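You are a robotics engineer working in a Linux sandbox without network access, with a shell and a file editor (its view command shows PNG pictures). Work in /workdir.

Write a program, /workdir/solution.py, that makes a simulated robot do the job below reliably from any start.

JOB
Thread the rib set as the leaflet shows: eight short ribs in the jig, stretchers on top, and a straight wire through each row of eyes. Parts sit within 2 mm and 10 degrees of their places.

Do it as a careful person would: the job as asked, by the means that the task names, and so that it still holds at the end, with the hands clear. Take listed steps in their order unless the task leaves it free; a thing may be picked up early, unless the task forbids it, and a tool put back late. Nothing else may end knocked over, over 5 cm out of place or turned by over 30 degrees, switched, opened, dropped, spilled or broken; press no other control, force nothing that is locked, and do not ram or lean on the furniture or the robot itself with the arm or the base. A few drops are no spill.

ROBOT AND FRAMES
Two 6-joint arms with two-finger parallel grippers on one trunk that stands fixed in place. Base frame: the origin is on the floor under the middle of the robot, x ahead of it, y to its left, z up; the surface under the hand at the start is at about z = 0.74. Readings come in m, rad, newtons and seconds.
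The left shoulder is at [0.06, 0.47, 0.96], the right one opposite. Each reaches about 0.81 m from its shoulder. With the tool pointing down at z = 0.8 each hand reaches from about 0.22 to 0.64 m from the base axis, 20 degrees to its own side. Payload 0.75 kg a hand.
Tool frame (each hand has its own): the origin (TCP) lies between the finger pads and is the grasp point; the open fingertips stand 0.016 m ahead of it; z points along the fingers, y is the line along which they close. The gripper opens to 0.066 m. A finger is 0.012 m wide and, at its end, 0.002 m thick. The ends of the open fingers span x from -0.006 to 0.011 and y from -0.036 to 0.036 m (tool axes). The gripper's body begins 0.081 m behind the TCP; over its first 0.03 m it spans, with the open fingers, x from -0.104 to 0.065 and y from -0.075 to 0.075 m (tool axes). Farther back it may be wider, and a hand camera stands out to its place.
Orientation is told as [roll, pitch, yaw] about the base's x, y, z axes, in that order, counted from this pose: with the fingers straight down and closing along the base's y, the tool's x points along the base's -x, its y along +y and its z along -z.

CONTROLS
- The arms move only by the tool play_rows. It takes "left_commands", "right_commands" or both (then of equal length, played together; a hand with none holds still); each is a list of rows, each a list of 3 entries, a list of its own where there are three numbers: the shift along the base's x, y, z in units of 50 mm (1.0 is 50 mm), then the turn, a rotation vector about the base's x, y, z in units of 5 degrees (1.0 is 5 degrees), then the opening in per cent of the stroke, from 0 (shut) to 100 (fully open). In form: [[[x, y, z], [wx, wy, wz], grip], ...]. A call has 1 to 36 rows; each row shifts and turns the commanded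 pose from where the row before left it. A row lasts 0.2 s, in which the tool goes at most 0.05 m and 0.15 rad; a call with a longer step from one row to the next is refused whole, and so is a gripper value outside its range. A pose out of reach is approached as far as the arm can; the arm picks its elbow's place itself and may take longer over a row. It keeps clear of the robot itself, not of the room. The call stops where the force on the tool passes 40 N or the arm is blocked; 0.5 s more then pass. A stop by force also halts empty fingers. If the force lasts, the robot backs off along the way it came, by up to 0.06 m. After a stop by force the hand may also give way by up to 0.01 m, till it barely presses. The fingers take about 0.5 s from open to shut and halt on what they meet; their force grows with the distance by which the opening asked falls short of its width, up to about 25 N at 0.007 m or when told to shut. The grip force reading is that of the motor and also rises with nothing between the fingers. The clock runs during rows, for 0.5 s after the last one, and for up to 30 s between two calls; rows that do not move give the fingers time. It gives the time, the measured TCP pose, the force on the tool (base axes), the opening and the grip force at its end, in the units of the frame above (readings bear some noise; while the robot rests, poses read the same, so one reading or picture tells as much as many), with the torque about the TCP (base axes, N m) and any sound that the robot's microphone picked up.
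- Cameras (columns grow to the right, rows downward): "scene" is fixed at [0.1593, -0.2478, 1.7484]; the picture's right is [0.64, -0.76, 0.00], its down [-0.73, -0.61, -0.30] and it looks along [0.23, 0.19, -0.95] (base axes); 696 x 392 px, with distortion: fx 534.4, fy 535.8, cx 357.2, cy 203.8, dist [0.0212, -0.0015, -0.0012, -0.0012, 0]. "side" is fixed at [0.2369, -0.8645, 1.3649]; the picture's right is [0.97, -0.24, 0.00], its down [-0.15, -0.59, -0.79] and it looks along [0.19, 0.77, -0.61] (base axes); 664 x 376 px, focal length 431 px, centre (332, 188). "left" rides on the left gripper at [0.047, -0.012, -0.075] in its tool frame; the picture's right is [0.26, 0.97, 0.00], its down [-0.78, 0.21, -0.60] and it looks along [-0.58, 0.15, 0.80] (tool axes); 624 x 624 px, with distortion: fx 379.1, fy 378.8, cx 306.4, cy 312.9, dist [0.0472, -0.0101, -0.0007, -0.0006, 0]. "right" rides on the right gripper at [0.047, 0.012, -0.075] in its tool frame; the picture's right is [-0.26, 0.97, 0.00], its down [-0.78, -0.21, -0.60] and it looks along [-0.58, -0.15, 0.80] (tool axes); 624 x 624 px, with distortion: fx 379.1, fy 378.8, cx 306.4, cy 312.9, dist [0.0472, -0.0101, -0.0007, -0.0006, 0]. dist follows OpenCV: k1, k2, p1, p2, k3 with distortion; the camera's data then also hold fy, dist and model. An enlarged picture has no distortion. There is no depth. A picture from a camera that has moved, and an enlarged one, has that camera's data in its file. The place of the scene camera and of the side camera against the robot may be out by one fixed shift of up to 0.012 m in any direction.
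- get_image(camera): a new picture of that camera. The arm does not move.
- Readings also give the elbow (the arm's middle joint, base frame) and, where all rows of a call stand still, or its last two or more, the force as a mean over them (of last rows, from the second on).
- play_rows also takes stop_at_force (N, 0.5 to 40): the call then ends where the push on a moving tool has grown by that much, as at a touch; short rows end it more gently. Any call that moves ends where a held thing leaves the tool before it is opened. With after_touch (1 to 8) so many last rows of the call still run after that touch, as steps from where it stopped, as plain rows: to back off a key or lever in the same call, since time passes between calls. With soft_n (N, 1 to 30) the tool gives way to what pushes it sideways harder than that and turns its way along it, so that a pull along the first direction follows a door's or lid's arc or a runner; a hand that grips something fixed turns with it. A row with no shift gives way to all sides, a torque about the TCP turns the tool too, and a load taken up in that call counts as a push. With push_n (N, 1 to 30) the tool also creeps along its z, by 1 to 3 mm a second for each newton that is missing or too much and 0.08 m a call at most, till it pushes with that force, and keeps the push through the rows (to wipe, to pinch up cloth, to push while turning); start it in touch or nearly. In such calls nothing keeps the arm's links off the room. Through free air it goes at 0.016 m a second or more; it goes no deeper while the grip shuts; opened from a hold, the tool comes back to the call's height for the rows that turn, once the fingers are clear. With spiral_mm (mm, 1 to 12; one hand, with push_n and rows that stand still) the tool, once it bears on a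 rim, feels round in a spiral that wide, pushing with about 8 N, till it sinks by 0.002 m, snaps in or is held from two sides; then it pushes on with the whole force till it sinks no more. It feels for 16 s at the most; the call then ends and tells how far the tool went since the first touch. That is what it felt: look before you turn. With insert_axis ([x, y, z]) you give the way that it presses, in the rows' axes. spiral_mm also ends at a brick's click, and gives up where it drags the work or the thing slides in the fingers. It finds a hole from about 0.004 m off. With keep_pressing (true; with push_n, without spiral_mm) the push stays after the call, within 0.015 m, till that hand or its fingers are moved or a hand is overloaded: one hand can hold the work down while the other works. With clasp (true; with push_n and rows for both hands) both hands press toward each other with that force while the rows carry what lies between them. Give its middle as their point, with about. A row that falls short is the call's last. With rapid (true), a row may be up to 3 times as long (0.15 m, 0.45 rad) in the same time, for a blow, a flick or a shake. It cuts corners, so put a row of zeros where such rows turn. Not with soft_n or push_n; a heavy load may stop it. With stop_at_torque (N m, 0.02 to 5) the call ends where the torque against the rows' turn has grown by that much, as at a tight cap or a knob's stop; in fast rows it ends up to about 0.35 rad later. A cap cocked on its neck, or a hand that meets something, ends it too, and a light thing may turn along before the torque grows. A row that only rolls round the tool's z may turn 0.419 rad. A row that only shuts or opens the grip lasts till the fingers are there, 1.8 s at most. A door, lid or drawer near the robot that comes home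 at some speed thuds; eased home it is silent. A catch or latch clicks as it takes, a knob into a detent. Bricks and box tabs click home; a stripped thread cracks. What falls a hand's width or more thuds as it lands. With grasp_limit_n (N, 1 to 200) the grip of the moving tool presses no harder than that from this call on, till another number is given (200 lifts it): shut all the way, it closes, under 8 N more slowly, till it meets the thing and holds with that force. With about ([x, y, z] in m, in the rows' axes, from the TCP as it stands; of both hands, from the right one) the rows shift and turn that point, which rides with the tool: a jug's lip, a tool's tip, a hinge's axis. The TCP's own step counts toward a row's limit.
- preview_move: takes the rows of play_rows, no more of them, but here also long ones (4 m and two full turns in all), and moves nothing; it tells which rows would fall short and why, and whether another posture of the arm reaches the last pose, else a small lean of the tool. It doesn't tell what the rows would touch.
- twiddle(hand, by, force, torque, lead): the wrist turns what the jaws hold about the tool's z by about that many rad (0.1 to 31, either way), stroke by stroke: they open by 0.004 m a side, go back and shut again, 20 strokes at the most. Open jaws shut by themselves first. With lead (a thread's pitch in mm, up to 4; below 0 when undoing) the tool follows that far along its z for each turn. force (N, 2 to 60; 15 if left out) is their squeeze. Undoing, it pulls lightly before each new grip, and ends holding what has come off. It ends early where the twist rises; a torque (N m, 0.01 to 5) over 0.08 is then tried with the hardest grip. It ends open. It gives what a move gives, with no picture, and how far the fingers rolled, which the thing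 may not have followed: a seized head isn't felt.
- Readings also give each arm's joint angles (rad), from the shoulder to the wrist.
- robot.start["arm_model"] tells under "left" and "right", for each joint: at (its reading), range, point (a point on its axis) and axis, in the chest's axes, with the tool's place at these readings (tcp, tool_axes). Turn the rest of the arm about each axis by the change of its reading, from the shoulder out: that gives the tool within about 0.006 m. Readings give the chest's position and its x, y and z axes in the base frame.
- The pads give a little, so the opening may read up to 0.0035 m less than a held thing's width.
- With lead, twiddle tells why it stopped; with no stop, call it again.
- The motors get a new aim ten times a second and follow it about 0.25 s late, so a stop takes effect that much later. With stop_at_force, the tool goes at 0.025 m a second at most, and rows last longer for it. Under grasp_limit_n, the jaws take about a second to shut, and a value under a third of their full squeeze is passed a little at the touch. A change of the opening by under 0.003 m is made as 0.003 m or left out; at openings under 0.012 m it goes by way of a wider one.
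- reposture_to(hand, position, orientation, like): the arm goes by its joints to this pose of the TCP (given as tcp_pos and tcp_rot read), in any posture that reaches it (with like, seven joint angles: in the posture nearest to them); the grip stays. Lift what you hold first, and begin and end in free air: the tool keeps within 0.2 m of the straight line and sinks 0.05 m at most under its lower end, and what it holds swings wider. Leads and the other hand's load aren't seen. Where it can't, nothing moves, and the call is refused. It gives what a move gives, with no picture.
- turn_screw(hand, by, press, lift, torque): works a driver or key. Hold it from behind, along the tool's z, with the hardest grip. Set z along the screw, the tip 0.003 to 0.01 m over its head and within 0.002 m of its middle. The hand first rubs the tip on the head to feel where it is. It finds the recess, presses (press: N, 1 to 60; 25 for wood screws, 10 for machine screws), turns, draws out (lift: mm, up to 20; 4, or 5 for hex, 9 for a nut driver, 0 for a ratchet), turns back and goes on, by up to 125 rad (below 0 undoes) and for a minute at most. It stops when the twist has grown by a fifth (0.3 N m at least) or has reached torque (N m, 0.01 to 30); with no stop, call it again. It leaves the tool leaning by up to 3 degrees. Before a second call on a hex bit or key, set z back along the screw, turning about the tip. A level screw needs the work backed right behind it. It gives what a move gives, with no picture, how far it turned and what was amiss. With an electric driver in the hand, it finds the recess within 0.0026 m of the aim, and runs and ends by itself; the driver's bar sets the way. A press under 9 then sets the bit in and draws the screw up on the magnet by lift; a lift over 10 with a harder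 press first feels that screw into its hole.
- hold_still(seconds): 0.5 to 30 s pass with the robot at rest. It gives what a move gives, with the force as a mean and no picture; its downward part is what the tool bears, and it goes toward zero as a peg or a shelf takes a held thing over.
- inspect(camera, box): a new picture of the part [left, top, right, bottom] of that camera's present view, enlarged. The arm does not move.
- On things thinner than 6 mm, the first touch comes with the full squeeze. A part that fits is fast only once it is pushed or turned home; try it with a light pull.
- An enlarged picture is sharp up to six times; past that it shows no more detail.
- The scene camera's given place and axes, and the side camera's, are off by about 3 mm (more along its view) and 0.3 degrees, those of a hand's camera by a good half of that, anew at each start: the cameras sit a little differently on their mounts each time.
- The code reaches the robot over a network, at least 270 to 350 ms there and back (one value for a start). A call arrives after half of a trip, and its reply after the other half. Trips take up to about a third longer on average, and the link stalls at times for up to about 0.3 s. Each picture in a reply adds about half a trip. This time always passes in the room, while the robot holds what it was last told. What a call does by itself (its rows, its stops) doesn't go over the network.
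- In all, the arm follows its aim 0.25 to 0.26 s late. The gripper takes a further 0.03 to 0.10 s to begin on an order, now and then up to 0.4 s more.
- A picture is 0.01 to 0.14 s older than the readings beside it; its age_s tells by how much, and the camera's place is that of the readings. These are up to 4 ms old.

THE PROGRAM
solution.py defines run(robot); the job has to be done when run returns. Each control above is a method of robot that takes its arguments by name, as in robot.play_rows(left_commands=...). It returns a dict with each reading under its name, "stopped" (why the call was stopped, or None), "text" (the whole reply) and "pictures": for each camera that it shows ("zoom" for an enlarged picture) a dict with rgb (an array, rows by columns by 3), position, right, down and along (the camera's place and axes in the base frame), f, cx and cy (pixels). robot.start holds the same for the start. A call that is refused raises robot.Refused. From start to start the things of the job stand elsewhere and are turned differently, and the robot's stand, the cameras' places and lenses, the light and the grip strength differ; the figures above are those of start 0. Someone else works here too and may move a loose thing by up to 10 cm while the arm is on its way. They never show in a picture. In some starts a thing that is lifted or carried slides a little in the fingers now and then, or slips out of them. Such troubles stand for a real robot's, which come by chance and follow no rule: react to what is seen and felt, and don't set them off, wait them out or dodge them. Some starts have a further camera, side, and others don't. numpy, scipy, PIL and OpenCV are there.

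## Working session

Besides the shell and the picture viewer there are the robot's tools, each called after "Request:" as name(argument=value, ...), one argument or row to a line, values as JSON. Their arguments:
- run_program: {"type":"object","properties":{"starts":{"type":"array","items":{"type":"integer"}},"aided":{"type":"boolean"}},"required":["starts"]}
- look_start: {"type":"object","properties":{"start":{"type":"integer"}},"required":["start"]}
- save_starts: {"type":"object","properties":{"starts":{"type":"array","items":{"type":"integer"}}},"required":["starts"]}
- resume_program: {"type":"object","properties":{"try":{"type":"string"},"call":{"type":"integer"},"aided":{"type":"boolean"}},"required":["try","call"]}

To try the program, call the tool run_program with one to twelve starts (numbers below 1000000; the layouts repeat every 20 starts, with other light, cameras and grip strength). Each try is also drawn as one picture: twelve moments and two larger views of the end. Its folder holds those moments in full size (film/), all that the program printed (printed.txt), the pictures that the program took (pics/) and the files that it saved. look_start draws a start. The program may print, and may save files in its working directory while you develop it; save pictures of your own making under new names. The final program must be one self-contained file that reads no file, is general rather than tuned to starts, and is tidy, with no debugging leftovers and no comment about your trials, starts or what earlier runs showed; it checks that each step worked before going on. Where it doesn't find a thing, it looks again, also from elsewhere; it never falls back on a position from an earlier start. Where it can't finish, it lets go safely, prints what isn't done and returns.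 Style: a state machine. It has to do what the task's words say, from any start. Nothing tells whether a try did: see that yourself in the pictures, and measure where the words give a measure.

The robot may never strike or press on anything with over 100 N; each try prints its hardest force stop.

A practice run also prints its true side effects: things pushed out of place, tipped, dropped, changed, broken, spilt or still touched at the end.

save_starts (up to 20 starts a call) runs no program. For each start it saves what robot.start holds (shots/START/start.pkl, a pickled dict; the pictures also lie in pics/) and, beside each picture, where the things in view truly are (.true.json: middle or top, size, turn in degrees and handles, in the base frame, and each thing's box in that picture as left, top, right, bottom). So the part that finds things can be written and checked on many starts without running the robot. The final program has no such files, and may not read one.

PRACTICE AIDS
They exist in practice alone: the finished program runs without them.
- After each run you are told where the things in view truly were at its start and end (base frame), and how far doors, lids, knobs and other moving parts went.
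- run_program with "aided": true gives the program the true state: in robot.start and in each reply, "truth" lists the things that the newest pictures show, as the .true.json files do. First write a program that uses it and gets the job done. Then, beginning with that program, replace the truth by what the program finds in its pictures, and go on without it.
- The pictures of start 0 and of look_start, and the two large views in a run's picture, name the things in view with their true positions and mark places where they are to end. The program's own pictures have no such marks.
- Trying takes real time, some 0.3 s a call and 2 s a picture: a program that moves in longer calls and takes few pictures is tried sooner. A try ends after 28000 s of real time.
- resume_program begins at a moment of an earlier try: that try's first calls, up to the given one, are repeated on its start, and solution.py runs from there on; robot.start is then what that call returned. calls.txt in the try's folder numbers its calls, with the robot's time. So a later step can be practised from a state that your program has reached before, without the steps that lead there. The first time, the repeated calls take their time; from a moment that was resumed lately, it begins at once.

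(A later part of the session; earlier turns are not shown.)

Request:
run_program(
  starts=[36,37,38,39,40,41,42,43,44,45,46,47],
  aided=true,
)

```text
start 36: the program ran to its end; ended at 1752 s after 634 calls; force stops 0; side effects: none; picture: runs/013_start36/film.png
truly, at the start (base frame, m): threading jig middle [0.41, -0.015, 0.756], turned -90.0 degrees; short black rib middle [0.407, 0.329, 0.764], turned -90.0 degrees; short black rib middle [0.407, 0.305, 0.764], turned -90.0 degrees; short black rib middle [0.413, 0.281, 0.764], turned 90.0 degrees; short black rib middle [0.407, 0.257, 0.764], turned -90.0 degrees; short black rib middle [0.407, 0.233, 0.764], turned -90.0 degrees; short black rib middle [0.413, 0.209, 0.764], turned 90.0 degrees; short black rib middle [0.407, 0.185, 0.764], turned -90.0 degrees; short black rib middle [0.407, 0.161, 0.764], turned -90.0 degrees; straight wire middle [0.446, -0.349, 0.759], turned -111.0 degrees; straight wire middle [0.412, -0.336, 0.759], turned -111.0 degrees; long rib holder middle [0.41, 0.245, 0.754], turned -90.0 degrees; wire holder middle [0.429, -0.343, 0.75], turned -111.0 degrees; red cloth middle [0.743, 0.395, 0.761], its own corners [[0.693, 0.501, 0.755], [0.747, 0.432, 0.741], [0.676, 0.246, 0.741], [0.781, 0.447, 0.741]], 27% lying open; rib set leaflet middle [0.737, 0.01, 0.873], turned -85.0 degrees
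truly, at the end (base frame, m): threading jig middle [0.41, -0.015, 0.756], turned -90.0 degrees; short black rib middle [0.407, 0.018, 0.765], turned -90.0 degrees; short black rib middle [0.406, 0.062, 0.765], turned -90.0 degrees; short black rib middle [0.407, -0.092, 0.765], turned -90.0 degrees; short black rib middle [0.407, 0.04, 0.765], turned -90.0 degrees; short black rib middle [0.407, -0.026, 0.765], turned -90.0 degrees; short black rib middle [0.407, -0.004, 0.765], turned -90.0 degrees; short black rib middle [0.407, -0.07, 0.765], turned -90.0 degrees; short black rib middle [0.407, -0.048, 0.765], turned -90.0 degrees; straight wire middle [0.295, -0.016, 0.767], turned 90.0 degrees; straight wire middle [0.545, -0.015, 0.762], turned 90.0 degrees; wire holder middle [0.427, -0.342, 0.75], turned -111.0 degrees; long rib holder middle [0.41, 0.246, 0.754], turned -90.0 degrees; red rosette middle [0.435, -0.825, 0.76], turned -90.0 degrees
Setback: a rib seems to have left its slot.
Setback: the rib is not where it was.
Setback: the rib is not where it was.
calls 634 time 1751.6 real 2192

start 37: the program ran to its end; ended at 1756 s after 660 calls; force stops 0; side effects: none; picture: runs/013_start37/film.png
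truly, at the start (base frame, m): threading jig middle [0.41, -0.115, 0.756], turned -90.0 degrees; short black rib middle [0.407, 0.229, 0.764], turned -90.0 degrees; short black rib middle [0.407, 0.205, 0.764], turned -90.0 degrees; short black rib middle [0.413, 0.181, 0.764], turned 90.0 degrees; short black rib middle [0.407, 0.157, 0.764], turned -90.0 degrees; short black rib middle [0.407, 0.133, 0.764], turned -90.0 degrees; short black rib middle [0.413, 0.109, 0.764], turned 90.0 degrees; short black rib middle [0.407, 0.085, 0.764], turned -90.0 degrees; short black rib middle [0.407, 0.061, 0.764], turned -90.0 degrees; straight wire middle [0.427, -0.398, 0.759], turned -90.0 degrees; straight wire middle [0.391, -0.398, 0.759], turned -90.0 degrees; long rib holder middle [0.41, 0.145, 0.754], turned -90.0 degrees; wire holder middle [0.409, -0.398, 0.75], turned -90.0 degrees
truly, at the end (base frame, m): threading jig middle [0.41, -0.115, 0.756], turned -90.0 degrees; short black rib middle [0.407, -0.148, 0.765], turned -90.0 degrees; short black rib middle [0.407, -0.126, 0.765], turned -90.0 degrees; short black rib middle [0.407, -0.038, 0.765], turned -90.0 degrees; short black rib middle [0.407, -0.082, 0.765], turned -90.0 degrees; short black rib middle [0.407, -0.06, 0.765], turned -90.0 degrees; short black rib middle [0.407, -0.104, 0.765], turned -90.0 degrees; short black rib middle [0.407, -0.17, 0.765], turned -90.0 degrees; short black rib middle [0.407, -0.192, 0.765], turned -90.0 degrees; straight wire middle [0.545, -0.115, 0.762], turned -90.0 degrees; straight wire middle [0.295, -0.115, 0.767], turned -90.0 degrees; wire holder middle [0.408, -0.398, 0.75], turned -91.0 degrees; long rib holder middle [0.41, 0.145, 0.754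], turned -90.0 degrees
Setback: the rib holder is not to be found.
Setback: the jig is not where it was.
calls 660 time 1756.0 real 2186

start 38: the program ran to its end; ended at 1569 s after 601 calls; force stops 0; side effects: none; picture: runs/013_start38/film.png
truly, at the start (base frame, m): threading jig middle [0.41, 0.035, 0.756], turned -90.0 degrees; short black rib middle [0.409, 0.378, 0.764], turned -89.0 degrees; short black rib middle [0.409, 0.354, 0.764], turned -89.0 degrees; short black rib middle [0.417, 0.33, 0.764], turned 91.0 degrees; short black rib middle [0.41, 0.306, 0.764], turned -89.0 degrees; short black rib middle [0.411, 0.282, 0.764], turned -89.0 degrees; short black rib middle [0.418, 0.258, 0.764], turned 91.0 degrees; short black rib middle [0.412, 0.234, 0.764], turned -89.0 degrees; short black rib middle [0.413, 0.21, 0.764], turned -89.0 degrees; straight wire middle [0.437, -0.251, 0.759], turned -88.0 degrees; straight wire middle [0.401, -0.252, 0.759], turned -88.0 degrees; long rib holder middle [0.414, 0.294, 0.754], turned -89.0 degrees; wire holder middle [0.419, -0.252, 0.75], turned -88.0 degrees; rib set leaflet middle [0.714, 0.053, 0.873], turned -93.0 degrees
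truly, at the end (base frame, m): threading jig middle [0.41, 0.035, 0.756], turned -90.0 degrees; short black rib middle [0.406, 0.113, 0.765], turned -90.0 degrees; short black rib middle [0.406, 0.09, 0.765], turned -90.0 degrees; short black rib middle [0.407, 0.024, 0.765], turned -90.0 degrees; short black rib middle [0.407, 0.068, 0.765], turned -90.0 degrees; short black rib middle [0.406, 0.046, 0.765], turned -90.0 degrees; short black rib middle [0.407, 0.002, 0.765], turned -90.0 degrees; short black rib middle [0.407, -0.02, 0.765], turned -90.0 degrees; short black rib middle [0.407, -0.042, 0.765], turned -90.0 degrees; straight wire middle [0.545, 0.035, 0.762], turned -90.0 degrees; straight wire middle [0.295, 0.034, 0.767], turned -90.0 degrees; long rib holder middle [0.413, 0.299, 0.754], turned -89.0 degrees; wire holder middle [0.416, -0.251, 0.75], turned -88.0 degrees; buffer spring middle [0.5, -0.775, 0.762], turned -90.0 degrees
Setback: the wire has left its groove.
Setback: the wire has left its groove.
calls 601 time 1569.1 real 2044

start 39: the program ran to its end; ended at 1525 s after 590 calls; force stops 0; side effects: none; picture: runs/013_start39/film.png
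truly, at the start (base frame, m): threading jig middle [0.46, 0.035, 0.756], turned -90.0 degrees; short black rib middle [0.457, 0.379, 0.764], turned -90.0 degrees; short black rib middle [0.457, 0.355, 0.764], turned -90.0 degrees; short black rib middle [0.463, 0.331, 0.764], turned 90.0 degrees; short black rib middle [0.457, 0.307, 0.764], turned -90.0 degrees; short black rib middle [0.457, 0.283, 0.764], turned -90.0 degrees; short black rib middle [0.463, 0.259, 0.764], turned 90.0 degrees; short black rib middle [0.457, 0.235, 0.764], turned -90.0 degrees; short black rib middle [0.457, 0.211, 0.764], turned -90.0 degrees; straight wire middle [0.494, -0.265, 0.759], turned -86.0 degrees; straight wire middle [0.459, -0.268, 0.759], turned -86.0 degrees; long rib holder middle [0.46, 0.295, 0.754], turned -90.0 degrees; wire holder middle [0.476, -0.267, 0.75], turned -86.0 degrees
truly, at the end (base frame, m): threading jig middle [0.46, 0.035, 0.756], turned -90.0 degrees; short black rib middle [0.457, 0.068, 0.765], turned -90.0 degrees; short black rib middle [0.457, 0.046, 0.765], turned -90.0 degrees; short black rib middle [0.457, 0.112, 0.765], turned -90.0 degrees; short black rib middle [0.456, 0.024, 0.765], turned -90.0 degrees; short black rib middle [0.456, 0.002, 0.765], turned -90.0 degrees; short black rib middle [0.457, 0.09, 0.765], turned -90.0 degrees; short black rib middle [0.456, -0.02, 0.765], turned -90.0 degrees; short black rib middle [0.456, -0.042, 0.765], turned -90.0 degrees; straight wire middle [0.595, 0.035, 0.762], turned -90.0 degrees; straight wire middle [0.345, 0.036, 0.767], turned -90.0 degrees; long rib holder middle [0.46, 0.295, 0.754], turned -90.0 degrees; wire holder middle [0.481, -0.266, 0.75], turned -86.0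 degrees; red rosette middle [0.485, -0.775, 0.76], turned -90.0 degrees; buffer spring middle [0.55, -0.775, 0.762], turned -90.0 degrees
calls 590 time 1524.4 real 2040

start 40: the program ran to its end; ended at 1431 s after 479 calls; force stops 0; side effects: none; picture: runs/013_start40/film.png
truly, at the start (base frame, m): threading jig middle [0.41, -0.115, 0.756], turned -90.0 degrees; short black rib middle [0.407, 0.229, 0.764], turned -90.0 degrees; short black rib middle [0.407, 0.205, 0.764], turned -90.0 degrees; short black rib middle [0.413, 0.181, 0.764], turned 90.0 degrees; short black rib middle [0.407, 0.157, 0.764], turned -90.0 degrees; short black rib middle [0.407, 0.133, 0.764], turned -90.0 degrees; short black rib middle [0.413, 0.109, 0.764], turned 90.0 degrees; short black rib middle [0.407, 0.085, 0.764], turned -90.0 degrees; short black rib middle [0.407, 0.061, 0.764], turned -90.0 degrees; straight wire middle [0.401, -0.405, 0.759], turned -110.0 degrees; straight wire middle [0.367, -0.392, 0.759], turned -110.0 degrees; wire holder middle [0.384, -0.399, 0.75], turned -110.0 degrees; long rib holder middle [0.41, 0.145, 0.754], turned -90.0 degrees; rib set leaflet middle [0.742, -0.116, 0.873], turned -81.0 degrees
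truly, at the end (base frame, m): threading jig middle [0.387, -0.128, 0.756], turned -97.0 degrees; short black rib middle [0.401, -0.139, 0.768], turned -96.0 degrees; short black rib middle [0.38, -0.183, 0.768], turned -97.0 degrees; short black rib middle [0.385, -0.116, 0.765], turned -97.0 degrees; short black rib middle [0.393, -0.05, 0.765], turned -97.0 degrees; short black rib middle [0.39, -0.073, 0.765], turned -97.0 degrees; short black rib middle [0.388, -0.094, 0.765], turned -97.0 degrees; short black rib middle [0.375, -0.2, 0.768], turned -95.0 degrees; short black rib middle [0.383, -0.137, 0.777], turned -97.0 degrees; straight wire middle [0.4, -0.404, 0.759], turned -110.0 degrees; straight wire middle [0.497, -0.247, 0.767], turned 66.0 degrees; wire holder middle [0.384, -0.398, 0.75], turned -110.0 degrees; long rib holder middle [0.41, 0.146, 0.754], turned -90.0 degrees
Setback: the right arm has stopped: stopped in row 17 (right hand): the held thing left the tool; the commanded pose is now the measured one.
Setback: the wire does not show between the fingers.
Setback: the wire does not show between the fingers.
Setback: a rib seems to have left its slot.
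Setback: the rib is not seated.
Setback: a rib is missing.
Setback: a rib is missing.
Setback: a rib is missing.
Setback: a rib is missing.
Not done: the rib for slot 5 from the left.
Not done: the rib for slot 6 from the left.
Not done: the rib for slot 7 from the left.
Not done: the rib for slot 8 from the left.
Not done: the wire through the top eyes.
Not done: the wire through the stretcher eyes.
calls 479 time 1430.8 real 1759

start 41: the program ran to its end; ended at 1567 s after 618 calls; force stops 0; side effects: none; picture: runs/013_start41/film.png
truly, at the start (base frame, m): threading jig middle [0.41, -0.015, 0.756], turned -90.0 degrees; short black rib middle [0.407, 0.329, 0.764], turned -90.0 degrees; short black rib middle [0.407, 0.305, 0.764], turned -90.0 degrees; short black rib middle [0.413, 0.281, 0.764], turned 90.0 degrees; short black rib middle [0.407, 0.257, 0.764], turned -90.0 degrees; short black rib middle [0.407, 0.233, 0.764], turned -90.0 degrees; short black rib middle [0.413, 0.209, 0.764], turned 90.0 degrees; short black rib middle [0.407, 0.185, 0.764], turned -90.0 degrees; short black rib middle [0.407, 0.161, 0.764], turned -90.0 degrees; straight wire middle [0.433, -0.326, 0.759], turned -74.0 degrees; straight wire middle [0.398, -0.335, 0.759], turned -74.0 degrees; long rib holder middle [0.41, 0.245, 0.754], turned -90.0 degrees; wire holder middle [0.415, -0.33, 0.75], turned -74.0 degrees
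truly, at the end (base frame, m): threading jig middle [0.41, -0.015, 0.756], turned -90.0 degrees; short black rib middle [0.406, 0.062, 0.765], turned -90.0 degrees; short black rib middle [0.407, -0.026, 0.765], turned -90.0 degrees; short black rib middle [0.407, -0.092, 0.765], turned -90.0 degrees; short black rib middle [0.406, -0.004, 0.765], turned -90.0 degrees; short black rib middle [0.407, 0.018, 0.765], turned -90.0 degrees; short black rib middle [0.407, 0.04, 0.765], turned -90.0 degrees; short black rib middle [0.407, -0.048, 0.765], turned -90.0 degrees; short black rib middle [0.407, -0.07, 0.765], turned -90.0 degrees; straight wire middle [0.545, -0.014, 0.762], turned -90.0 degrees; straight wire middle [0.295, -0.014, 0.767], turned -90.0 degrees; wire holder middle [0.405, -0.333, 0.75], turned -76.0 degrees; long rib holder middle [0.41, 0.246, 0.754], turned -90.0 degrees; red rosette middle [0.435, -0.825, 0.76], turned -90.0 degrees
calls 618 time 1566.8 real 2051

start 42: the program ran to its end; ended at 1345 s after 471 calls; force stops 0; side effects: none; picture: runs/013_start42/film.png
truly, at the start (base frame, m): threading jig middle [0.51, 0.035, 0.756], turned -90.0 degrees; short black rib middle [0.506, 0.379, 0.764], turned -90.0 degrees; short black rib middle [0.506, 0.355, 0.764], turned -90.0 degrees; short black rib middle [0.513, 0.331, 0.764], turned 90.0 degrees; short black rib middle [0.506, 0.307, 0.764], turned -90.0 degrees; short black rib middle [0.506, 0.283, 0.764], turned -90.0 degrees; short black rib middle [0.513, 0.259, 0.764], turned 90.0 degrees; short black rib middle [0.507, 0.235, 0.764], turned -90.0 degrees; short black rib middle [0.507, 0.211, 0.764], turned -90.0 degrees; straight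 wire middle [0.566, -0.255, 0.759], turned -72.0 degrees; straight wire middle [0.532, -0.267, 0.759], turned -72.0 degrees; long rib holder middle [0.51, 0.295, 0.754], turned -90.0 degrees; wire holder middle [0.549, -0.261, 0.75], turned -72.0 degrees
truly, at the end (base frame, m): threading jig middle [0.51, 0.035, 0.756], turned -90.0 degrees; short black rib middle [0.507, 0.09, 0.765], turned -90.0 degrees; short black rib middle [0.506, 0.068, 0.765], turned -90.0 degrees; short black rib middle [0.507, -0.041, 0.765], turned -90.0 degrees; short black rib middle [0.507, 0.002, 0.765], turned -90.0 degrees; short black rib middle [0.507, 0.046, 0.765], turned -90.0 degrees; short black rib middle [0.507, 0.113, 0.765], turned -90.0 degrees; short black rib middle [0.506, -0.019, 0.765], turned -90.0 degrees; short black rib middle [0.507, 0.024, 0.765], turned -90.0 degrees; straight wire middle [0.645, 0.035, 0.762], turned -90.0 degrees; straight wire middle [0.395, -0.097, 0.767], turned -90.0 degrees; long rib holder middle [0.51, 0.297, 0.754], turned -90.0 degrees; wire holder middle [0.549, -0.261, 0.75], turned -72.0 degrees
Setback: the right arm has stopped: stopped in row 1 (right hand): the held thing left the tool; the commanded pose is now the measured one.
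Setback: a wire is missing.
Setback: a wire is missing.
Setback: a wire is missing.
Setback: a wire is missing.
Setback: a wire is missing.
Setback: a wire is missing.
Setback: a wire is missing.
Setback: a wire is missing.
Not done: the wire through the stretcher eyes.
calls 471 time 1345.3 real 1648

start 43: the program ran to its end; ended at 1445 s after 518 calls; force stops 0; side effects: none; picture: runs/013_start43/film.png
truly, at the start (base frame, m): threading jig middle [0.41, 0.035, 0.756], turned -90.0 degrees; short black rib middle [0.406, 0.379, 0.764], turned -90.0 degrees; short black rib middle [0.406, 0.355, 0.764], turned -90.0 degrees; short black rib middle [0.413, 0.331, 0.764], turned 90.0 degrees; short black rib middle [0.406, 0.307, 0.764], turned -90.0 degrees; short black rib middle [0.406, 0.283, 0.764], turned -90.0 degrees; short black rib middle [0.413, 0.259, 0.764], turned 90.0 degrees; short black rib middle [0.407, 0.235, 0.764], turned -90.0 degrees; short black rib middle [0.407, 0.211, 0.764], turned -90.0 degrees; straight wire middle [0.423, -0.251, 0.759], turned -113.0 degrees; straight wire middle [0.39, -0.237, 0.759], turned -113.0 degrees; long rib holder middle [0.41, 0.295, 0.754], turned -90.0 degrees; wire holder middle [0.407, -0.244, 0.75], turned -113.0 degrees; red cloth middle [0.743, 0.445, 0.761], its own corners [[0.692, 0.551, 0.755], [0.747, 0.482, 0.741], [0.676, 0.297, 0.741], [0.78, 0.497, 0.741]], 27% lying open; rib set leaflet middle [0.714, 0.034, 0.873], turned -82.0 degrees
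truly, at the end (base frame, m): threading jig middle [0.41, 0.035, 0.756], turned -90.0 degrees; short black rib middle [0.407, 0.091, 0.765], turned -90.0 degrees; short black rib middle [0.407, 0.068, 0.765], turned -90.0 degrees; short black rib middle [0.406, 0.024, 0.765], turned -90.0 degrees; short black rib middle [0.407, 0.002, 0.765], turned -90.0 degrees; short black rib middle [0.406, 0.113, 0.765], turned -90.0 degrees; short black rib middle [0.406, 0.046, 0.765], turned -90.0 degrees; short black rib middle [0.407, -0.041, 0.765], turned -90.0 degrees; short black rib middle [0.407, -0.02, 0.765], turned -90.0 degrees; straight wire middle [0.295, 0.035, 0.767], turned 90.0 degrees; straight wire middle [0.545, 0.036, 0.762], turned 90.0 degrees; long rib holder middle [0.41, 0.297, 0.754], turned -90.0 degrees; wire holder middle [0.408, -0.244, 0.75], turned -114.0 degrees; red rosette middle [0.435, -0.775, 0.76], turned -90.0 degrees; buffer spring middle [0.5, -0.775, 0.762], turned -90.0 degrees; short shaft middle [0.565, -0.775, 0.836], turned -90.0 degrees
calls 518 time 1445.1 real 1912

start 44: the program ran to its end; ended at 1652 s after 580 calls; force stops 0; side effects: none; picture: runs/013_start44/film.png
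truly, at the start (base frame, m): threading jig middle [0.41, -0.065, 0.756], turned -90.0 degrees; short black rib middle [0.407, 0.279, 0.764], turned -90.0 degrees; short black rib middle [0.407, 0.255, 0.764], turned -90.0 degrees; short black rib middle [0.413, 0.231, 0.764], turned 90.0 degrees; short black rib middle [0.407, 0.207, 0.764], turned -90.0 degrees; short black rib middle [0.407, 0.183, 0.764], turned -90.0 degrees; short black rib middle [0.413, 0.159, 0.764], turned 90.0 degrees; short black rib middle [0.407, 0.135, 0.764], turned -90.0 degrees; short black rib middle [0.407, 0.111, 0.764], turned -90.0 degrees; straight wire middle [0.425, -0.336, 0.759], turned -96.0 degrees; straight wire middle [0.389, -0.332, 0.759], turned -96.0 degrees; wire holder middle [0.407, -0.334, 0.75], turned -96.0 degrees; long rib holder middle [0.41, 0.195, 0.754], turned -90.0 degrees; rib set leaflet middle [0.717, -0.17, 0.873], turned -91.0 degrees
truly, at the end (base frame, m): threading jig middle [0.41, -0.066, 0.756], turned -90.0 degrees; short black rib middle [0.408, -0.1, 0.765], turned -90.0 degrees; short black rib middle [0.407, -0.121, 0.765], turned -90.0 degrees; short black rib middle [0.406, -0.143, 0.766], turned -90.0 degrees; short black rib middle [0.406, 0.011, 0.765], turned -90.0 degrees; short black rib middle [0.406, -0.011, 0.765], turned -90.0 degrees; short black rib middle [0.406, -0.033, 0.765], turned -89.0 degrees; short black rib middle [0.407, -0.079, 0.765], turned -91.0 degrees; short black rib middle [0.406, -0.055, 0.765], turned -90.0 degrees; straight wire middle [0.294, -0.157, 0.767], turned 87.0 degrees; straight wire middle [0.545, -0.067, 0.763], turned 90.0 degrees; wire holder middle [0.403, -0.334, 0.75],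 turned -96.0 degrees; long rib holder middle [0.41, 0.194, 0.754], turned -90.0 degrees
Setback: the right arm has stopped: stopped in row 20 (right hand): the held thing left the tool; the commanded pose is now the measured one.
Setback: a rib seems to have left its slot.
Setback: a wire is missing.
Setback: a wire is missing.
Setback: a wire is missing.
Setback: a wire is missing.
Setback: a wire is missing.
Setback: a wire is missing.
Setback: a wire is missing.
Not done: the rib for slot 5 from the left.
Not done: the rib for slot 8 from the left.
Not done: the wire through the stretcher eyes.
calls 580 time 1651.7 real 2098

start 45: the program ran to its end; ended at 1451 s after 542 calls; force stops 0; side effects: none; picture: runs/013_start45/film.png
truly, at the start (base frame, m): threading jig middle [0.46, 0.035, 0.756], turned -90.0 degrees; short black rib middle [0.455, 0.377, 0.764], turned -88.0 degrees; short black rib middle [0.456, 0.353, 0.764], turned -88.0 degrees; short black rib middle [0.463, 0.329, 0.764], turned 92.0 degrees; short black rib middle [0.457, 0.305, 0.764], turned -88.0 degrees; short black rib middle [0.458, 0.281, 0.764], turned -88.0 degrees; short black rib middle [0.465, 0.257, 0.764], turned 92.0 degrees; short black rib middle [0.459, 0.233, 0.764], turned -88.0 degrees; short black rib middle [0.46, 0.209, 0.764], turned -88.0 degrees; straight wire middle [0.466, -0.232, 0.759], turned -76.0 degrees; straight wire middle [0.431, -0.241, 0.759], turned -76.0 degrees; long rib holder middle [0.461, 0.293, 0.754], turned -88.0 degrees; wire holder middle [0.448, -0.236, 0.75], turned -76.0 degrees; red cloth middle [0.793, 0.445, 0.761], its own corners [[0.743, 0.551, 0.755], [0.797, 0.482, 0.741], [0.726, 0.296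, 0.741], [0.831, 0.497, 0.741]], 27% lying open
truly, at the end (base frame, m): threading jig middle [0.46, 0.035, 0.756], turned -90.0 degrees; short black rib middle [0.457, 0.024, 0.765], turned -90.0 degrees; short black rib middle [0.457, 0.068, 0.765], turned -90.0 degrees; short black rib middle [0.457, 0.112, 0.765], turned -90.0 degrees; short black rib middle [0.456, 0.046, 0.765], turned -90.0 degrees; short black rib middle [0.457, 0.09, 0.765], turned -90.0 degrees; short black rib middle [0.456, -0.02, 0.765], turned -90.0 degrees; short black rib middle [0.456, 0.002, 0.765], turned -90.0 degrees; short black rib middle [0.456, -0.042, 0.765], turned -90.0 degrees; straight wire middle [0.595, 0.036, 0.762], turned -90.0 degrees; straight wire middle [0.345, 0.036, 0.767], turned -90.0 degrees; long rib holder middle [0.461, 0.291, 0.754], turned -88.0 degrees; wire holder middle [0.447, -0.236, 0.75], turned -77.0 degrees; red rosette middle [0.485, -0.775, 0.76], turned -90.0 degrees
calls 542 time 1451.1 real 1890

start 46: the program ran to its end; ended at 1768 s after 638 calls; force stops 0; side effects: none; picture: runs/013_start46/film.png
truly, at the start (base frame, m): threading jig middle [0.46, -0.115, 0.756], turned -90.0 degrees; short black rib middle [0.457, 0.229, 0.764], turned -90.0 degrees; short black rib middle [0.457, 0.205, 0.764], turned -90.0 degrees; short black rib middle [0.463, 0.181, 0.764], turned 90.0 degrees; short black rib middle [0.457, 0.157, 0.764], turned -90.0 degrees; short black rib middle [0.457, 0.133, 0.764], turned -90.0 degrees; short black rib middle [0.463, 0.109, 0.764], turned 90.0 degrees; short black rib middle [0.457, 0.085, 0.764], turned -90.0 degrees; short black rib middle [0.457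, 0.061, 0.764], turned -90.0 degrees; straight wire middle [0.457, -0.378, 0.759], turned -92.0 degrees; straight wire middle [0.421, -0.376, 0.759], turned -92.0 degrees; long rib holder middle [0.46, 0.145, 0.754], turned -90.0 degrees; wire holder middle [0.439, -0.377, 0.75], turned -92.0 degrees; rib set leaflet middle [0.78, -0.097, 0.873], turned -92.0 degrees
truly, at the end (base frame, m): threading jig middle [0.46, -0.115, 0.756], turned -90.0 degrees; short black rib middle [0.457, -0.104, 0.766], turned -90.0 degrees; short black rib middle [0.457, -0.082, 0.765], turned -90.0 degrees; short black rib middle [0.457, -0.17, 0.765], turned -90.0 degrees; short black rib middle [0.456, -0.06, 0.765], turned -90.0 degrees; short black rib middle [0.456, -0.038, 0.765], turned -90.0 degrees; short black rib middle [0.456, -0.148, 0.765], turned -90.0 degrees; short black rib middle [0.457, -0.192, 0.765], turned -90.0 degrees; short black rib middle [0.456, -0.126, 0.765], turned -90.0 degrees; straight wire middle [0.595, -0.114, 0.762], turned -90.0 degrees; straight wire middle [0.346, -0.203, 0.767], turned -89.0 degrees; wire holder middle [0.437, -0.377, 0.75], turned -92.0 degrees; long rib holder middle [0.458, 0.144, 0.754], turned -90.0 degrees
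Setback: the right arm has stopped: out of reach.
Setback: the right arm has stopped: stopped in row 20 (right hand): the held thing left the tool; the commanded pose is now the measured one.
Setback: a wire is missing.
Setback: a wire is missing.
Setback: a wire is missing.
Setback: a wire is missing.
Setback: a rib seems to have left its slot.
Setback: a wire is missing.
Setback: a wire is missing.
Setback: a wire is missing.
Not done: the wire through the stretcher eyes.
calls 638 time 1767.8 real 2257

start 47: the program ran to its end; ended at 1392 s after 524 calls; force stops 0; side effects: none; picture: runs/013_start47/film.png
truly, at the start (base frame, m): threading jig middle [0.46, 0.035, 0.756], turned -90.0 degrees; short black rib middle [0.456, 0.379, 0.764], turned -90.0 degrees; short black rib middle [0.456, 0.355, 0.764], turned -90.0 degrees; short black rib middle [0.463, 0.331, 0.764], turned 90.0 degrees; short black rib middle [0.456, 0.307, 0.764], turned -90.0 degrees; short black rib middle [0.456, 0.283, 0.764], turned -90.0 degrees; short black rib middle [0.463, 0.259, 0.764], turned 90.0 degrees; short black rib middle [0.457, 0.235, 0.764], turned -90.0 degrees; short black rib middle [0.457, 0.211, 0.764], turned -90.0 degrees; straight wire middle [0.483, -0.257, 0.759], turned -87.0 degrees; straight wire middle [0.447, -0.259, 0.759], turned -87.0 degrees; long rib holder middle [0.46, 0.295, 0.754], turned -90.0 degrees; wire holder middle [0.465, -0.258, 0.75], turned -87.0 degrees; rib set leaflet middle [0.754, 0.002, 0.873], turned -88.0 degrees
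truly, at the end (base frame, m): threading jig middle [0.46, 0.035, 0.756], turned -90.0 degrees; short black rib middle [0.457, 0.09, 0.765], turned -90.0 degrees; short black rib middle [0.457, 0.024, 0.765], turned -90.0 degrees; short black rib middle [0.457, 0.068, 0.765], turned -90.0 degrees; short black rib middle [0.457, 0.046, 0.765], turned -90.0 degrees; short black rib middle [0.457, 0.002, 0.765], turned -90.0 degrees; short black rib middle [0.457, -0.042, 0.765], turned -90.0 degrees; short black rib middle [0.457, 0.113, 0.765], turned -90.0 degrees; short black rib middle [0.457, -0.02, 0.765], turned -90.0 degrees; straight wire middle [0.595, 0.036, 0.762], turned -90.0 degrees; straight wire middle [0.345, 0.036, 0.767], turned -90.0 degrees; long rib holder middle [0.46, 0.296, 0.754], turned -90.0 degrees; wire holder middle [0.464, -0.258, 0.75], turned -87.0 degrees; red rosette middle [0.485, -0.775, 0.76], turned -90.0 degrees
calls 524 time 1391.4 real 1902
```

```bash
cd /workdir; ls src; wc src/*.py; cat src/p6_job.py
```

```text
harness.py
main.py
p1_shapes.py
p2_vision.py
p3_arm.py
p4_parts.py
p5_bench.py
p6_job.py
    97    386   5797 src/harness.py
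  1578   9879  81299 src/main.py
   211   1295   8731 src/p1_shapes.py
   336   2424  18905 src/p2_vision.py
   367   2315  19319 src/p3_arm.py
   133    867   6522 src/p4_parts.py
   187   1033   9597 src/p5_bench.py
   344   1945  18225 src/p6_job.py
  3253  20144 168395 total


# ---------------------------------------------------------------------------------------------------------- the job

class Job(Bench):
    """The state machine.  Each state is a method that does one step, checks it and returns the next state."""

    MOST_SETBACKS = 8       # in a row, with no new part in its place

    def __init__(self, robot):
        super().__init__(robot)
        self.ribs, self.filled, self.threaded = [], [False] * 8, [False] * 2
        self.part = self.slot = self.route = self.row = self.lean = self.roll = self.pushes = self.inserted = None

    def run(self):
        state, most_done = self.calibrate, 0
        while state:
            try:
                state = state()
            except (Trouble, self.robot.Refused) as trouble:
                print(f"Setback: {trouble}.")
                self.setbacks += 1
                state = self.recover if self.setbacks <= self.MOST_SETBACKS else self.finish
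            if sum(self.filled + self.threaded) > most_done:
                most_done, self.setbacks = sum(self.filled + self.threaded), 0

    def calibrate(self):
        """Finds how the hand cameras sit, and roughly where the things stand."""
        pictures = self.robot.start["pictures"]
        views = [View(picture) for name, picture in pictures.items() if name not in ("left", "right")]
        for arm in self.arms:
            picture = pictures[arm.name]
            if arm.calibrate(arm.view(picture)):
                views.append(arm.view(picture))
        colours = ColourMap(views)
        for thing in (self.jig, self.rack, self.wire_rack):
            thing.place_by(colours)
        return self.survey

    def survey(self):
        """Looks where the ribs lie."""
        for arm, yaw in itertools.product(self.arms, (0, 50, -50)):
            if not arm.calibrated:
                self.park(arm.mate)
                arm.travel(shift(400, 250 * arm.side, 950) @ turn("z", yaw + 8 * self.whim()) @ DOWN, STROKE)
                arm.calibrate(arm.view())
        if not all(arm.calibrated for arm in self.arms):
            raise Trouble("a hand camera does not show the fingers")
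        in_jig, before = self.ribs_in(self.jig, map(jig_seat, range(8)), self.arms), self.filled
        self.filled = [rib is not None and rib.seated(slot) for slot, rib in enumerate(in_jig)]
        if np.greater(before, self.filled).any():
            raise Trouble("a rib seems to have left its slot")
        ready = all(self.filled) or any(self.threaded)
        if self.inserted:
            return self.check_wire if ready and self.part.mishaps < 3 else self.draw_wire
        if ready:
            return self.finish if all(self.threaded) else self.take_wire
        in_rack = self.ribs_in(self.rack, [shift(0, y, RACK_SEAT) for y in RACK_SLOTS], [self.left])
        self.ribs = [rib for rib, done in zip(in_jig + in_rack, self.filled + [False] * 8) if rib and not done]
        if len(self.ribs) < self.filled.count(False):
            raise Trouble("a rib is missing")
        return self.choose

    def recover(self):
        """Takes empty hands clear, looks afresh, and goes on from where the job stands."""
        for arm in self.free_arms():
            if arm.tool[2, 3] < TABLE + 140:
                arm.grip(max(arm.opening, 14) if arm.width > Rib.least_width else 0)
                arm.move(arm.tool @ shift(z=-40), pace=14)
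        if self.right.load and self.inserted:
            return self.withdraw_wire
        if self.setbacks > 1:
            for thing in (self.jig, self.rack, self.wire_rack):
                thing.disturb(10)
        for arm in self.arms:
            if arm.load:
                arm.load.mishaps += 1
                self.overview(self.jig, [arm.mate])
                if arm.load.mishaps < 3:
                    return self.carry_on()
                self.put_back(arm)
        return self.survey

    def finish(self):
        """Leaves both hands empty and clear, and tells what is not done."""
        for arm in sorted(self.arms, key=lambda arm: arm.load is not None):
            for way_out in (self.withdraw_wire if self.inserted else functools.partial(self.put_back, arm), arm.set_down):
                with contextlib.suppress(Trouble, self.robot.Refused):
                    if arm.load:
                        way_out()
            with contextlib.suppress(Trouble, self.robot.Refused):
                self.park(arm)
        for slot in np.flatnonzero(np.logical_not(self.filled)):
            print(f"Not done: the rib for slot {slot + 1} from the left.")
        for row in np.flatnonzero(np.logical_not(self.threaded)):
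            print(f"Not done: the wire through the {('top', 'stretcher')[row]} eyes.")

    def carry_on(self):
        """The state that takes a held part onward."""
        if isinstance(self.part, Wire):
            return self.feed_wire
        return self.pass_rib if len(self.route) > 1 else self.lay_rib

    # -------------------------------------------------------------------------------------------------------- ribs

    def routes(self, rib, slot):
        """The ways to bring a rib to a slot, each as its cost and the arms with their grips in turn."""
        firsts = [Rib.grip(70, lean) for lean in (0, -15, 10, -25)]
        for arm in self.arms:
            giving = [self.ease_of_taking(arm.mate, rib, first) for first in firsts]
            for lean in range(-20, 36, 5):
                grip = Rib.laying_grip(lean)
                laying = self.ease(arm, self.jig, jig_seat(slot) @ grip)
                options = [(self.ease_of_taking(arm, rib, grip), abs(lean - 5) / 400, [])]
                options += [(ease, 0.45 + abs(lean - 25) / 200 + rank / 100, [(arm.mate, first)])
                            for rank, (ease, first) in enumerate(zip(giving, firsts))
                            if apply(first, GRIPPER_BODY)[:, 0].min() > apply(grip, GRIPPER_BODY)[:, 0].max() + 10]
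                for taking, cost, before in options:
                    least = min(taking, laying)
                    if least > 0.02:
                        yield cost - least + 10 * max(0.12 - least, 0) + 0.03 * self.whim(), before + [(arm, grip)]

    def choose(self):
        """Shares the ribs out among the empty slots and takes up the leftmost; a rib that is in the way goes first."""
        slots = [slot for slot in range(8) if not self.filled[slot]]
        astray = [rib for rib in self.ribs if rib.thing is self.jig]
        ribs, slots = (astray, slots[:1]) if astray else (self.ribs, slots)
        best = [[min(self.routes(rib, slot), key=lambda route: route[0], default=(100, None)) for rib in ribs]
                for slot in slots]
        chosen = linear_sum_assignment([[cost for cost, _ in row] for row in best])[1][0]
        self.slot, self.part, self.route = slots[0], ribs[chosen], best[0][chosen][1]
        if self.route is None:
            raise Trouble("no arm can bring a rib to the next slot")
        return self.take_rib

    def take_rib(self):
        (arm, grip), (layer, laying) = self.route[0], self.route[-1]
        self.make_sure(layer, self.jig, jig_seat(self.slot) @ laying)
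        self.take(arm, self.part, grip)
        self.ribs.remove(self.part)
        arm.move(shift(z=14) @ arm.tool, pace=8)
        return self.carry_on()

    def pass_rib(self):
        """Hands the rib over above the table, for a slot or a turn that one arm alone can't reach."""
        (giver, _), (taker, grip) = self.route
        meeting = shift(380, 0, TABLE + 95) @ turn("z", 90 * giver.side)
        self.park(taker)
        giver.travel(self.atlas.goal(self.jig, giver, inverse(self.jig.rest) @ meeting @ inverse(self.part.in_tool)))
        rib = Rib(self.jig, self.atlas.hand(self.jig, giver) @ self.part.in_tool)
        sights, above = [], grip @ shift(z=-50)
        aside = max((turn("x", roll) @ above for roll in (-28, 28)),
                    key=lambda relative: self.ease(taker, self.jig, rib.place @ relative))
        for relative in (aside, above):
            view = self.look_from(taker, self.jig, rib.place @ relative)
            view.hidden.append((RIB_MASK, self.expected(self.jig, view) @ rib.place))
            self.atlas.sight(self.jig, view)
            view.hidden.pop()
            sights.append((view, self.expected(self.jig, view)))
        self.aim_at(rib, sights, spread(2, (0.06, 0.003, 0.008)) + carry(shift(70), spread(0, (0, 0.03, 0))))
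        self.close_on(taker, rib, grip)
        self.part, self.route, rib.place, giver.load = rib, self.route[1:], jig_seat(self.slot), None
        giver.grip(20)
        giver.move(giver.tool @ shift(z=-40))
        return self.lay_rib

    def lay_rib(self):
        """Lowers the rib into its slot, and lets go once the picture shows it down."""
        arm, rib, seat = self.route[0][0], self.part, jig_seat(self.slot)
        self.visit(arm, self.jig, shift(z=28) @ seat @ inverse(rib.in_tool))
        self.locate(self.jig, self.inspect_load(arm))
        for _ in range(3):
            self.lower(arm, self.jig, seat @ inverse(rib.in_tool))
            self.locate(self.jig, self.inspect_load(arm))
            if Rib(self.jig, self.atlas.hand(self.jig, arm) @ rib.in_tool).seated(self.slot, within=(2.5, 2.2, 4.5)):
                break
        arm.let_go()
        return self.check_rib

    def check_rib(self):
        rib, = self.ribs_in(self.jig, [jig_seat(self.slot)], [self.route[0][0]])
        self.filled[self.slot] = rib is not None and rib.seated(self.slot)
        if not self.filled[self.slot]:
            raise Trouble("the rib is not seated")
        return self.survey if all(self.filled) else self.choose

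    # ------------------------------------------------------------------------------------------------------- wires

    def plan_wire(self, wires):
        """Picks the wire, the hand's lean and its roll for feeding that the right arm finds easiest."""
        arm, options = self.right, []
        for lean, roll in itertools.product(range(-25, 11, 5), range(-35, 36, 5)):
            grip = Wire.grip(Wire.HOLD, lean)
            ease = self.ease(arm, self.jig, *[feeding(self.row, Wire.HOLD, roll, depth, 3, dip) @ grip
                                              for depth, dip in ((0, 0), (12, 16), (Wire.FED, 35))])
            for wire, first in itertools.product(wires, (0, -15, 15)):
                rolled = Wire(wire.thing, wire.place @ turn("x", first))
                least = min(ease, self.ease_of_taking(arm, rolled, grip))
                cost = (abs(lean + 15) + abs(first) + 2 * abs(roll)) / 500 + 0.01 * self.whim()
                options.append((least - cost + 3 * min(least - 0.1, 0), rolled, lean, roll))
        _, self.part, self.lean, self.roll = max(options, key=lambda option: option[0])

    def take_wire(self):
        self.row, arm, wires = self.threaded.index(False), self.right, []
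        self.make_sure(arm, self.jig, wire_seat(self.row) @ Wire.grip(WIRE_END, 0))
        sights = self.overviews(self.wire_rack, [arm])
        for wire in filter(None, (Wire.find(self.wire_rack, shift(0, y, WIRE_SEAT), sights) for y in WIRE_SLOTS)):
            wires += [wire, Wire(self.wire_rack, wire.place @ turn("z", 180))]
        if not wires:
            raise Trouble("a wire is missing")
        self.plan_wire(wires)
        self.take(arm, self.part, Wire.grip(Wire.HOLD, self.lean))
        arm.move(shift(z=14) @ arm.tool, pace=8)
        return self.feed_wire

    def feeding(self, depth, rise=3.0, dip=0.0, aside=0.0):
        return feeding(self.row, self.part.hold(), self.roll, depth, rise, dip, aside)

    def feed_wire(self):
        """Works the tip down into the groove and slides it along the floor till the wire's middle is over the comb."""
        arm, wire, side = self.right, self.part, 1 if self.roll >= 0 else -1
        self.visit(arm, self.jig, self.feeding(Wire.FED - 5, 24, -24) @ inverse(wire.in_tool))
        self.locate(self.jig, self.inspect_load(arm))
        over = self.feeding(7, 11, -9, 2 * side)
        arm.move(self.holding(arm, self.feeding(7, 24, -24)), self.holding(arm, over), pace=20)
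        self.inspect_load(arm)
        arm.settle(self.holding(arm, over))
        self.inserted = wire
        for depth, dip, sway in Wire.ENTRY + [(depth, 3.5, -0.7) for depth in np.linspace(30, Wire.FED, 5)]:
            pressed, lying = self.feeding(depth, 3, dip, side * sway), self.feeding(depth, 3, 0, side * sway)
            goal, wire.in_tool = self.holding(arm, pressed), wire.in_tool @ inverse(pressed) @ lying
            arm.move(goal, pace=4)
            if arm.miss(goal)[0] > 5:
                raise Trouble("the wire catches")
        return self.release_wire

    def release_wire(self):
        self.jig.disturb(0.5)
        self.part, self.pushes = Wire(self.jig, self.feeding(WIRE_END + self.part.hold() - 11, 0)), 0
        self.right.let_go()
        return self.check_wire

    def draw_wire(self):
        """Takes hold again of a wire that does not run well; one that is far in is first drawn part of the way out."""
        arm, wire, hold = self.right, self.part, np.clip(COMB_END + 11 - self.overhang(), Wire.HOLD, WIRE_END - 4)
        wire.place = wire.place @ turn("x", self.roll)
        self.take(arm, wire, Wire.grip(hold, self.lean))
        if hold < Wire.HOLD + 10:
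            arm.load, self.part, self.inserted.in_tool = self.inserted, self.inserted, wire.in_tool
            return self.withdraw_wire
        arm.move(self.holding(arm, self.feeding(Wire.FED, 1)), pace=6)
        wire.place = self.feeding(Wire.FED, 0)
        arm.let_go()
        with contextlib.suppress(Trouble):
            self.watch_wire(arm)
        return self.draw_wire

    def withdraw_wire(self):
        """Pulls the held wire out of the comb and lays it back, for a fresh grip."""
        arm = self.right
        arm.move(self.holding(arm, self.feeding(-10)), pace=6)
        self.inserted = None
        self.put_back(arm)
        return self.survey

    def overhang(self):
        """How far the wire lies to the right of its place."""
        return (inverse(wire_seat(self.row)) @ self.part.place)[0, 3]

    def watch_wire(self, arm):
        """Fits the wire's end on an arm's side of the comb in two views, and checks that it lies in the groove."""
        wire, seat, sights = self.part, wire_seat(self.row), []
        (x, top), end = COMBS[self.row], WIRE_END + max(-arm.side * self.overhang(), 0)
        targets = [(x, arm.side * y, top - 5) for y in np.linspace(30, end + 20, 8)]
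        for tilts in ((-28,), (12, 4, -4)):
            spots = [(x + np.sign(x) * 150 * np.tan(np.radians(tilt)), arm.side * (end / 2 + back), top + 150)
                     for tilt in tilts for back in (25, 70)]
            view = self.look_from(arm, self.jig, self.vantage([arm], self.jig, spots, targets)[1])
            sights.append((view, self.locate(self.jig, view)))
        mouth = shift(-arm.side * COMB_END - self.overhang())
        fit = max((Fit(None, sights, seat @ shift(self.overhang()), carry(mouth, doubt), [(COMB_MASK, np.eye(4))], Ridges)
                   for doubt in (spread(0.4, 0.004), spread((1, 1.5, 3), (0.01, 0.03, 0.012)))), key=lambda fit: fit.share)
        if fit.count < 10 or fit.share < 0.45:
            raise Trouble("the wire is not where it was")
        wire.place = fit.pose
        if not wire.fit_along(sights):
            raise Trouble("the wire's end is not to be seen")
        stations = np.outer((COMB_END + arm.side * self.overhang(), WIRE_END), (-arm.side, 0, 0))
        if np.abs(apply(inverse(seat) @ wire.place, stations)[:, 1:]).max() > 2.1:
            wire.mishaps += 2
            raise Trouble("the wire has left its groove")

    def check_wire(self):
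        """Looks at the wire's outer end, and at both ends once it is near its place."""
        overhangs = []
        for arm in self.arms if self.overhang() < 5 else [self.right]:
            self.park(arm.mate)
            self.watch_wire(arm)
            overhangs.append(self.overhang())
        self.part.place = wire_seat(self.row) @ shift(np.mean(overhangs))
        if abs(self.overhang()) > (1.2 if self.pushes < 4 else 1.7):
            return self.push_wire
        self.threaded[self.row], self.inserted = True, None
        return self.survey

    def push_wire(self):
        """Pushes the wire to its place with the back of a finger, while the other hand watches it come out."""
        wire, seat = self.part, wire_seat(self.row)
        arm = self.right if self.overhang() > 0 else self.left
        way, out = -arm.side, abs(self.overhang())
        self.pushes += 1
        if self.pushes % 5 == 0:
            raise Trouble("the wire will not stay in the middle")
        line_up = seat @ turn("z", 90 - 90 * way)
        pusher = max((Wire.pusher(lean, side) for lean in (0, -10, 10, -20, 20, -30, 30) for side in (1, -1)),
                     key=lambda pusher: self.ease(arm, self.jig, line_up @ pusher, line_up @ shift(out + 12) @ pusher))

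        def behind(mm, rise):
            return self.atlas.goal(self.jig, arm, line_up @ shift(mm, 0, rise) @ pusher)

        self.visit(arm, self.jig, line_up @ shift(out + 12, 0, 20) @ pusher, 0)
        arm.move(behind(out + 12, -1), behind(out + 7, -1), pace=8)
        arm.settle(behind(out + 7, -1))
        for at in np.linspace(out, 4, int(out // 18) + 2)[1:] if out > 5 else [out + 1]:
            arm.move(behind(at, 1 - 2 * at / max(out, 5)), pace=5)
            wire.place = seat @ shift(way * min(at, out))
            if arm.miss(behind(at, 0))[0] > 6:
                wire.mishaps += 1
                raise Trouble("the wire catches")
        self.watch_wire(arm.mate)
        for _ in range(5):
            if way * self.overhang() < 0.8:
                break
            at -= way * self.overhang() - 0.2
            arm.move(behind(at, 1), pace=2)
            view = arm.mate.view()
            if not wire.fit_along([(view, self.locate(self.jig, view))]):
                raise Trouble("the wire's end is not to be seen")
        arm.move(behind(at + 10, 3), pace=8)
        return self.check_wire


def run(robot):
    Job(robot).run()
```

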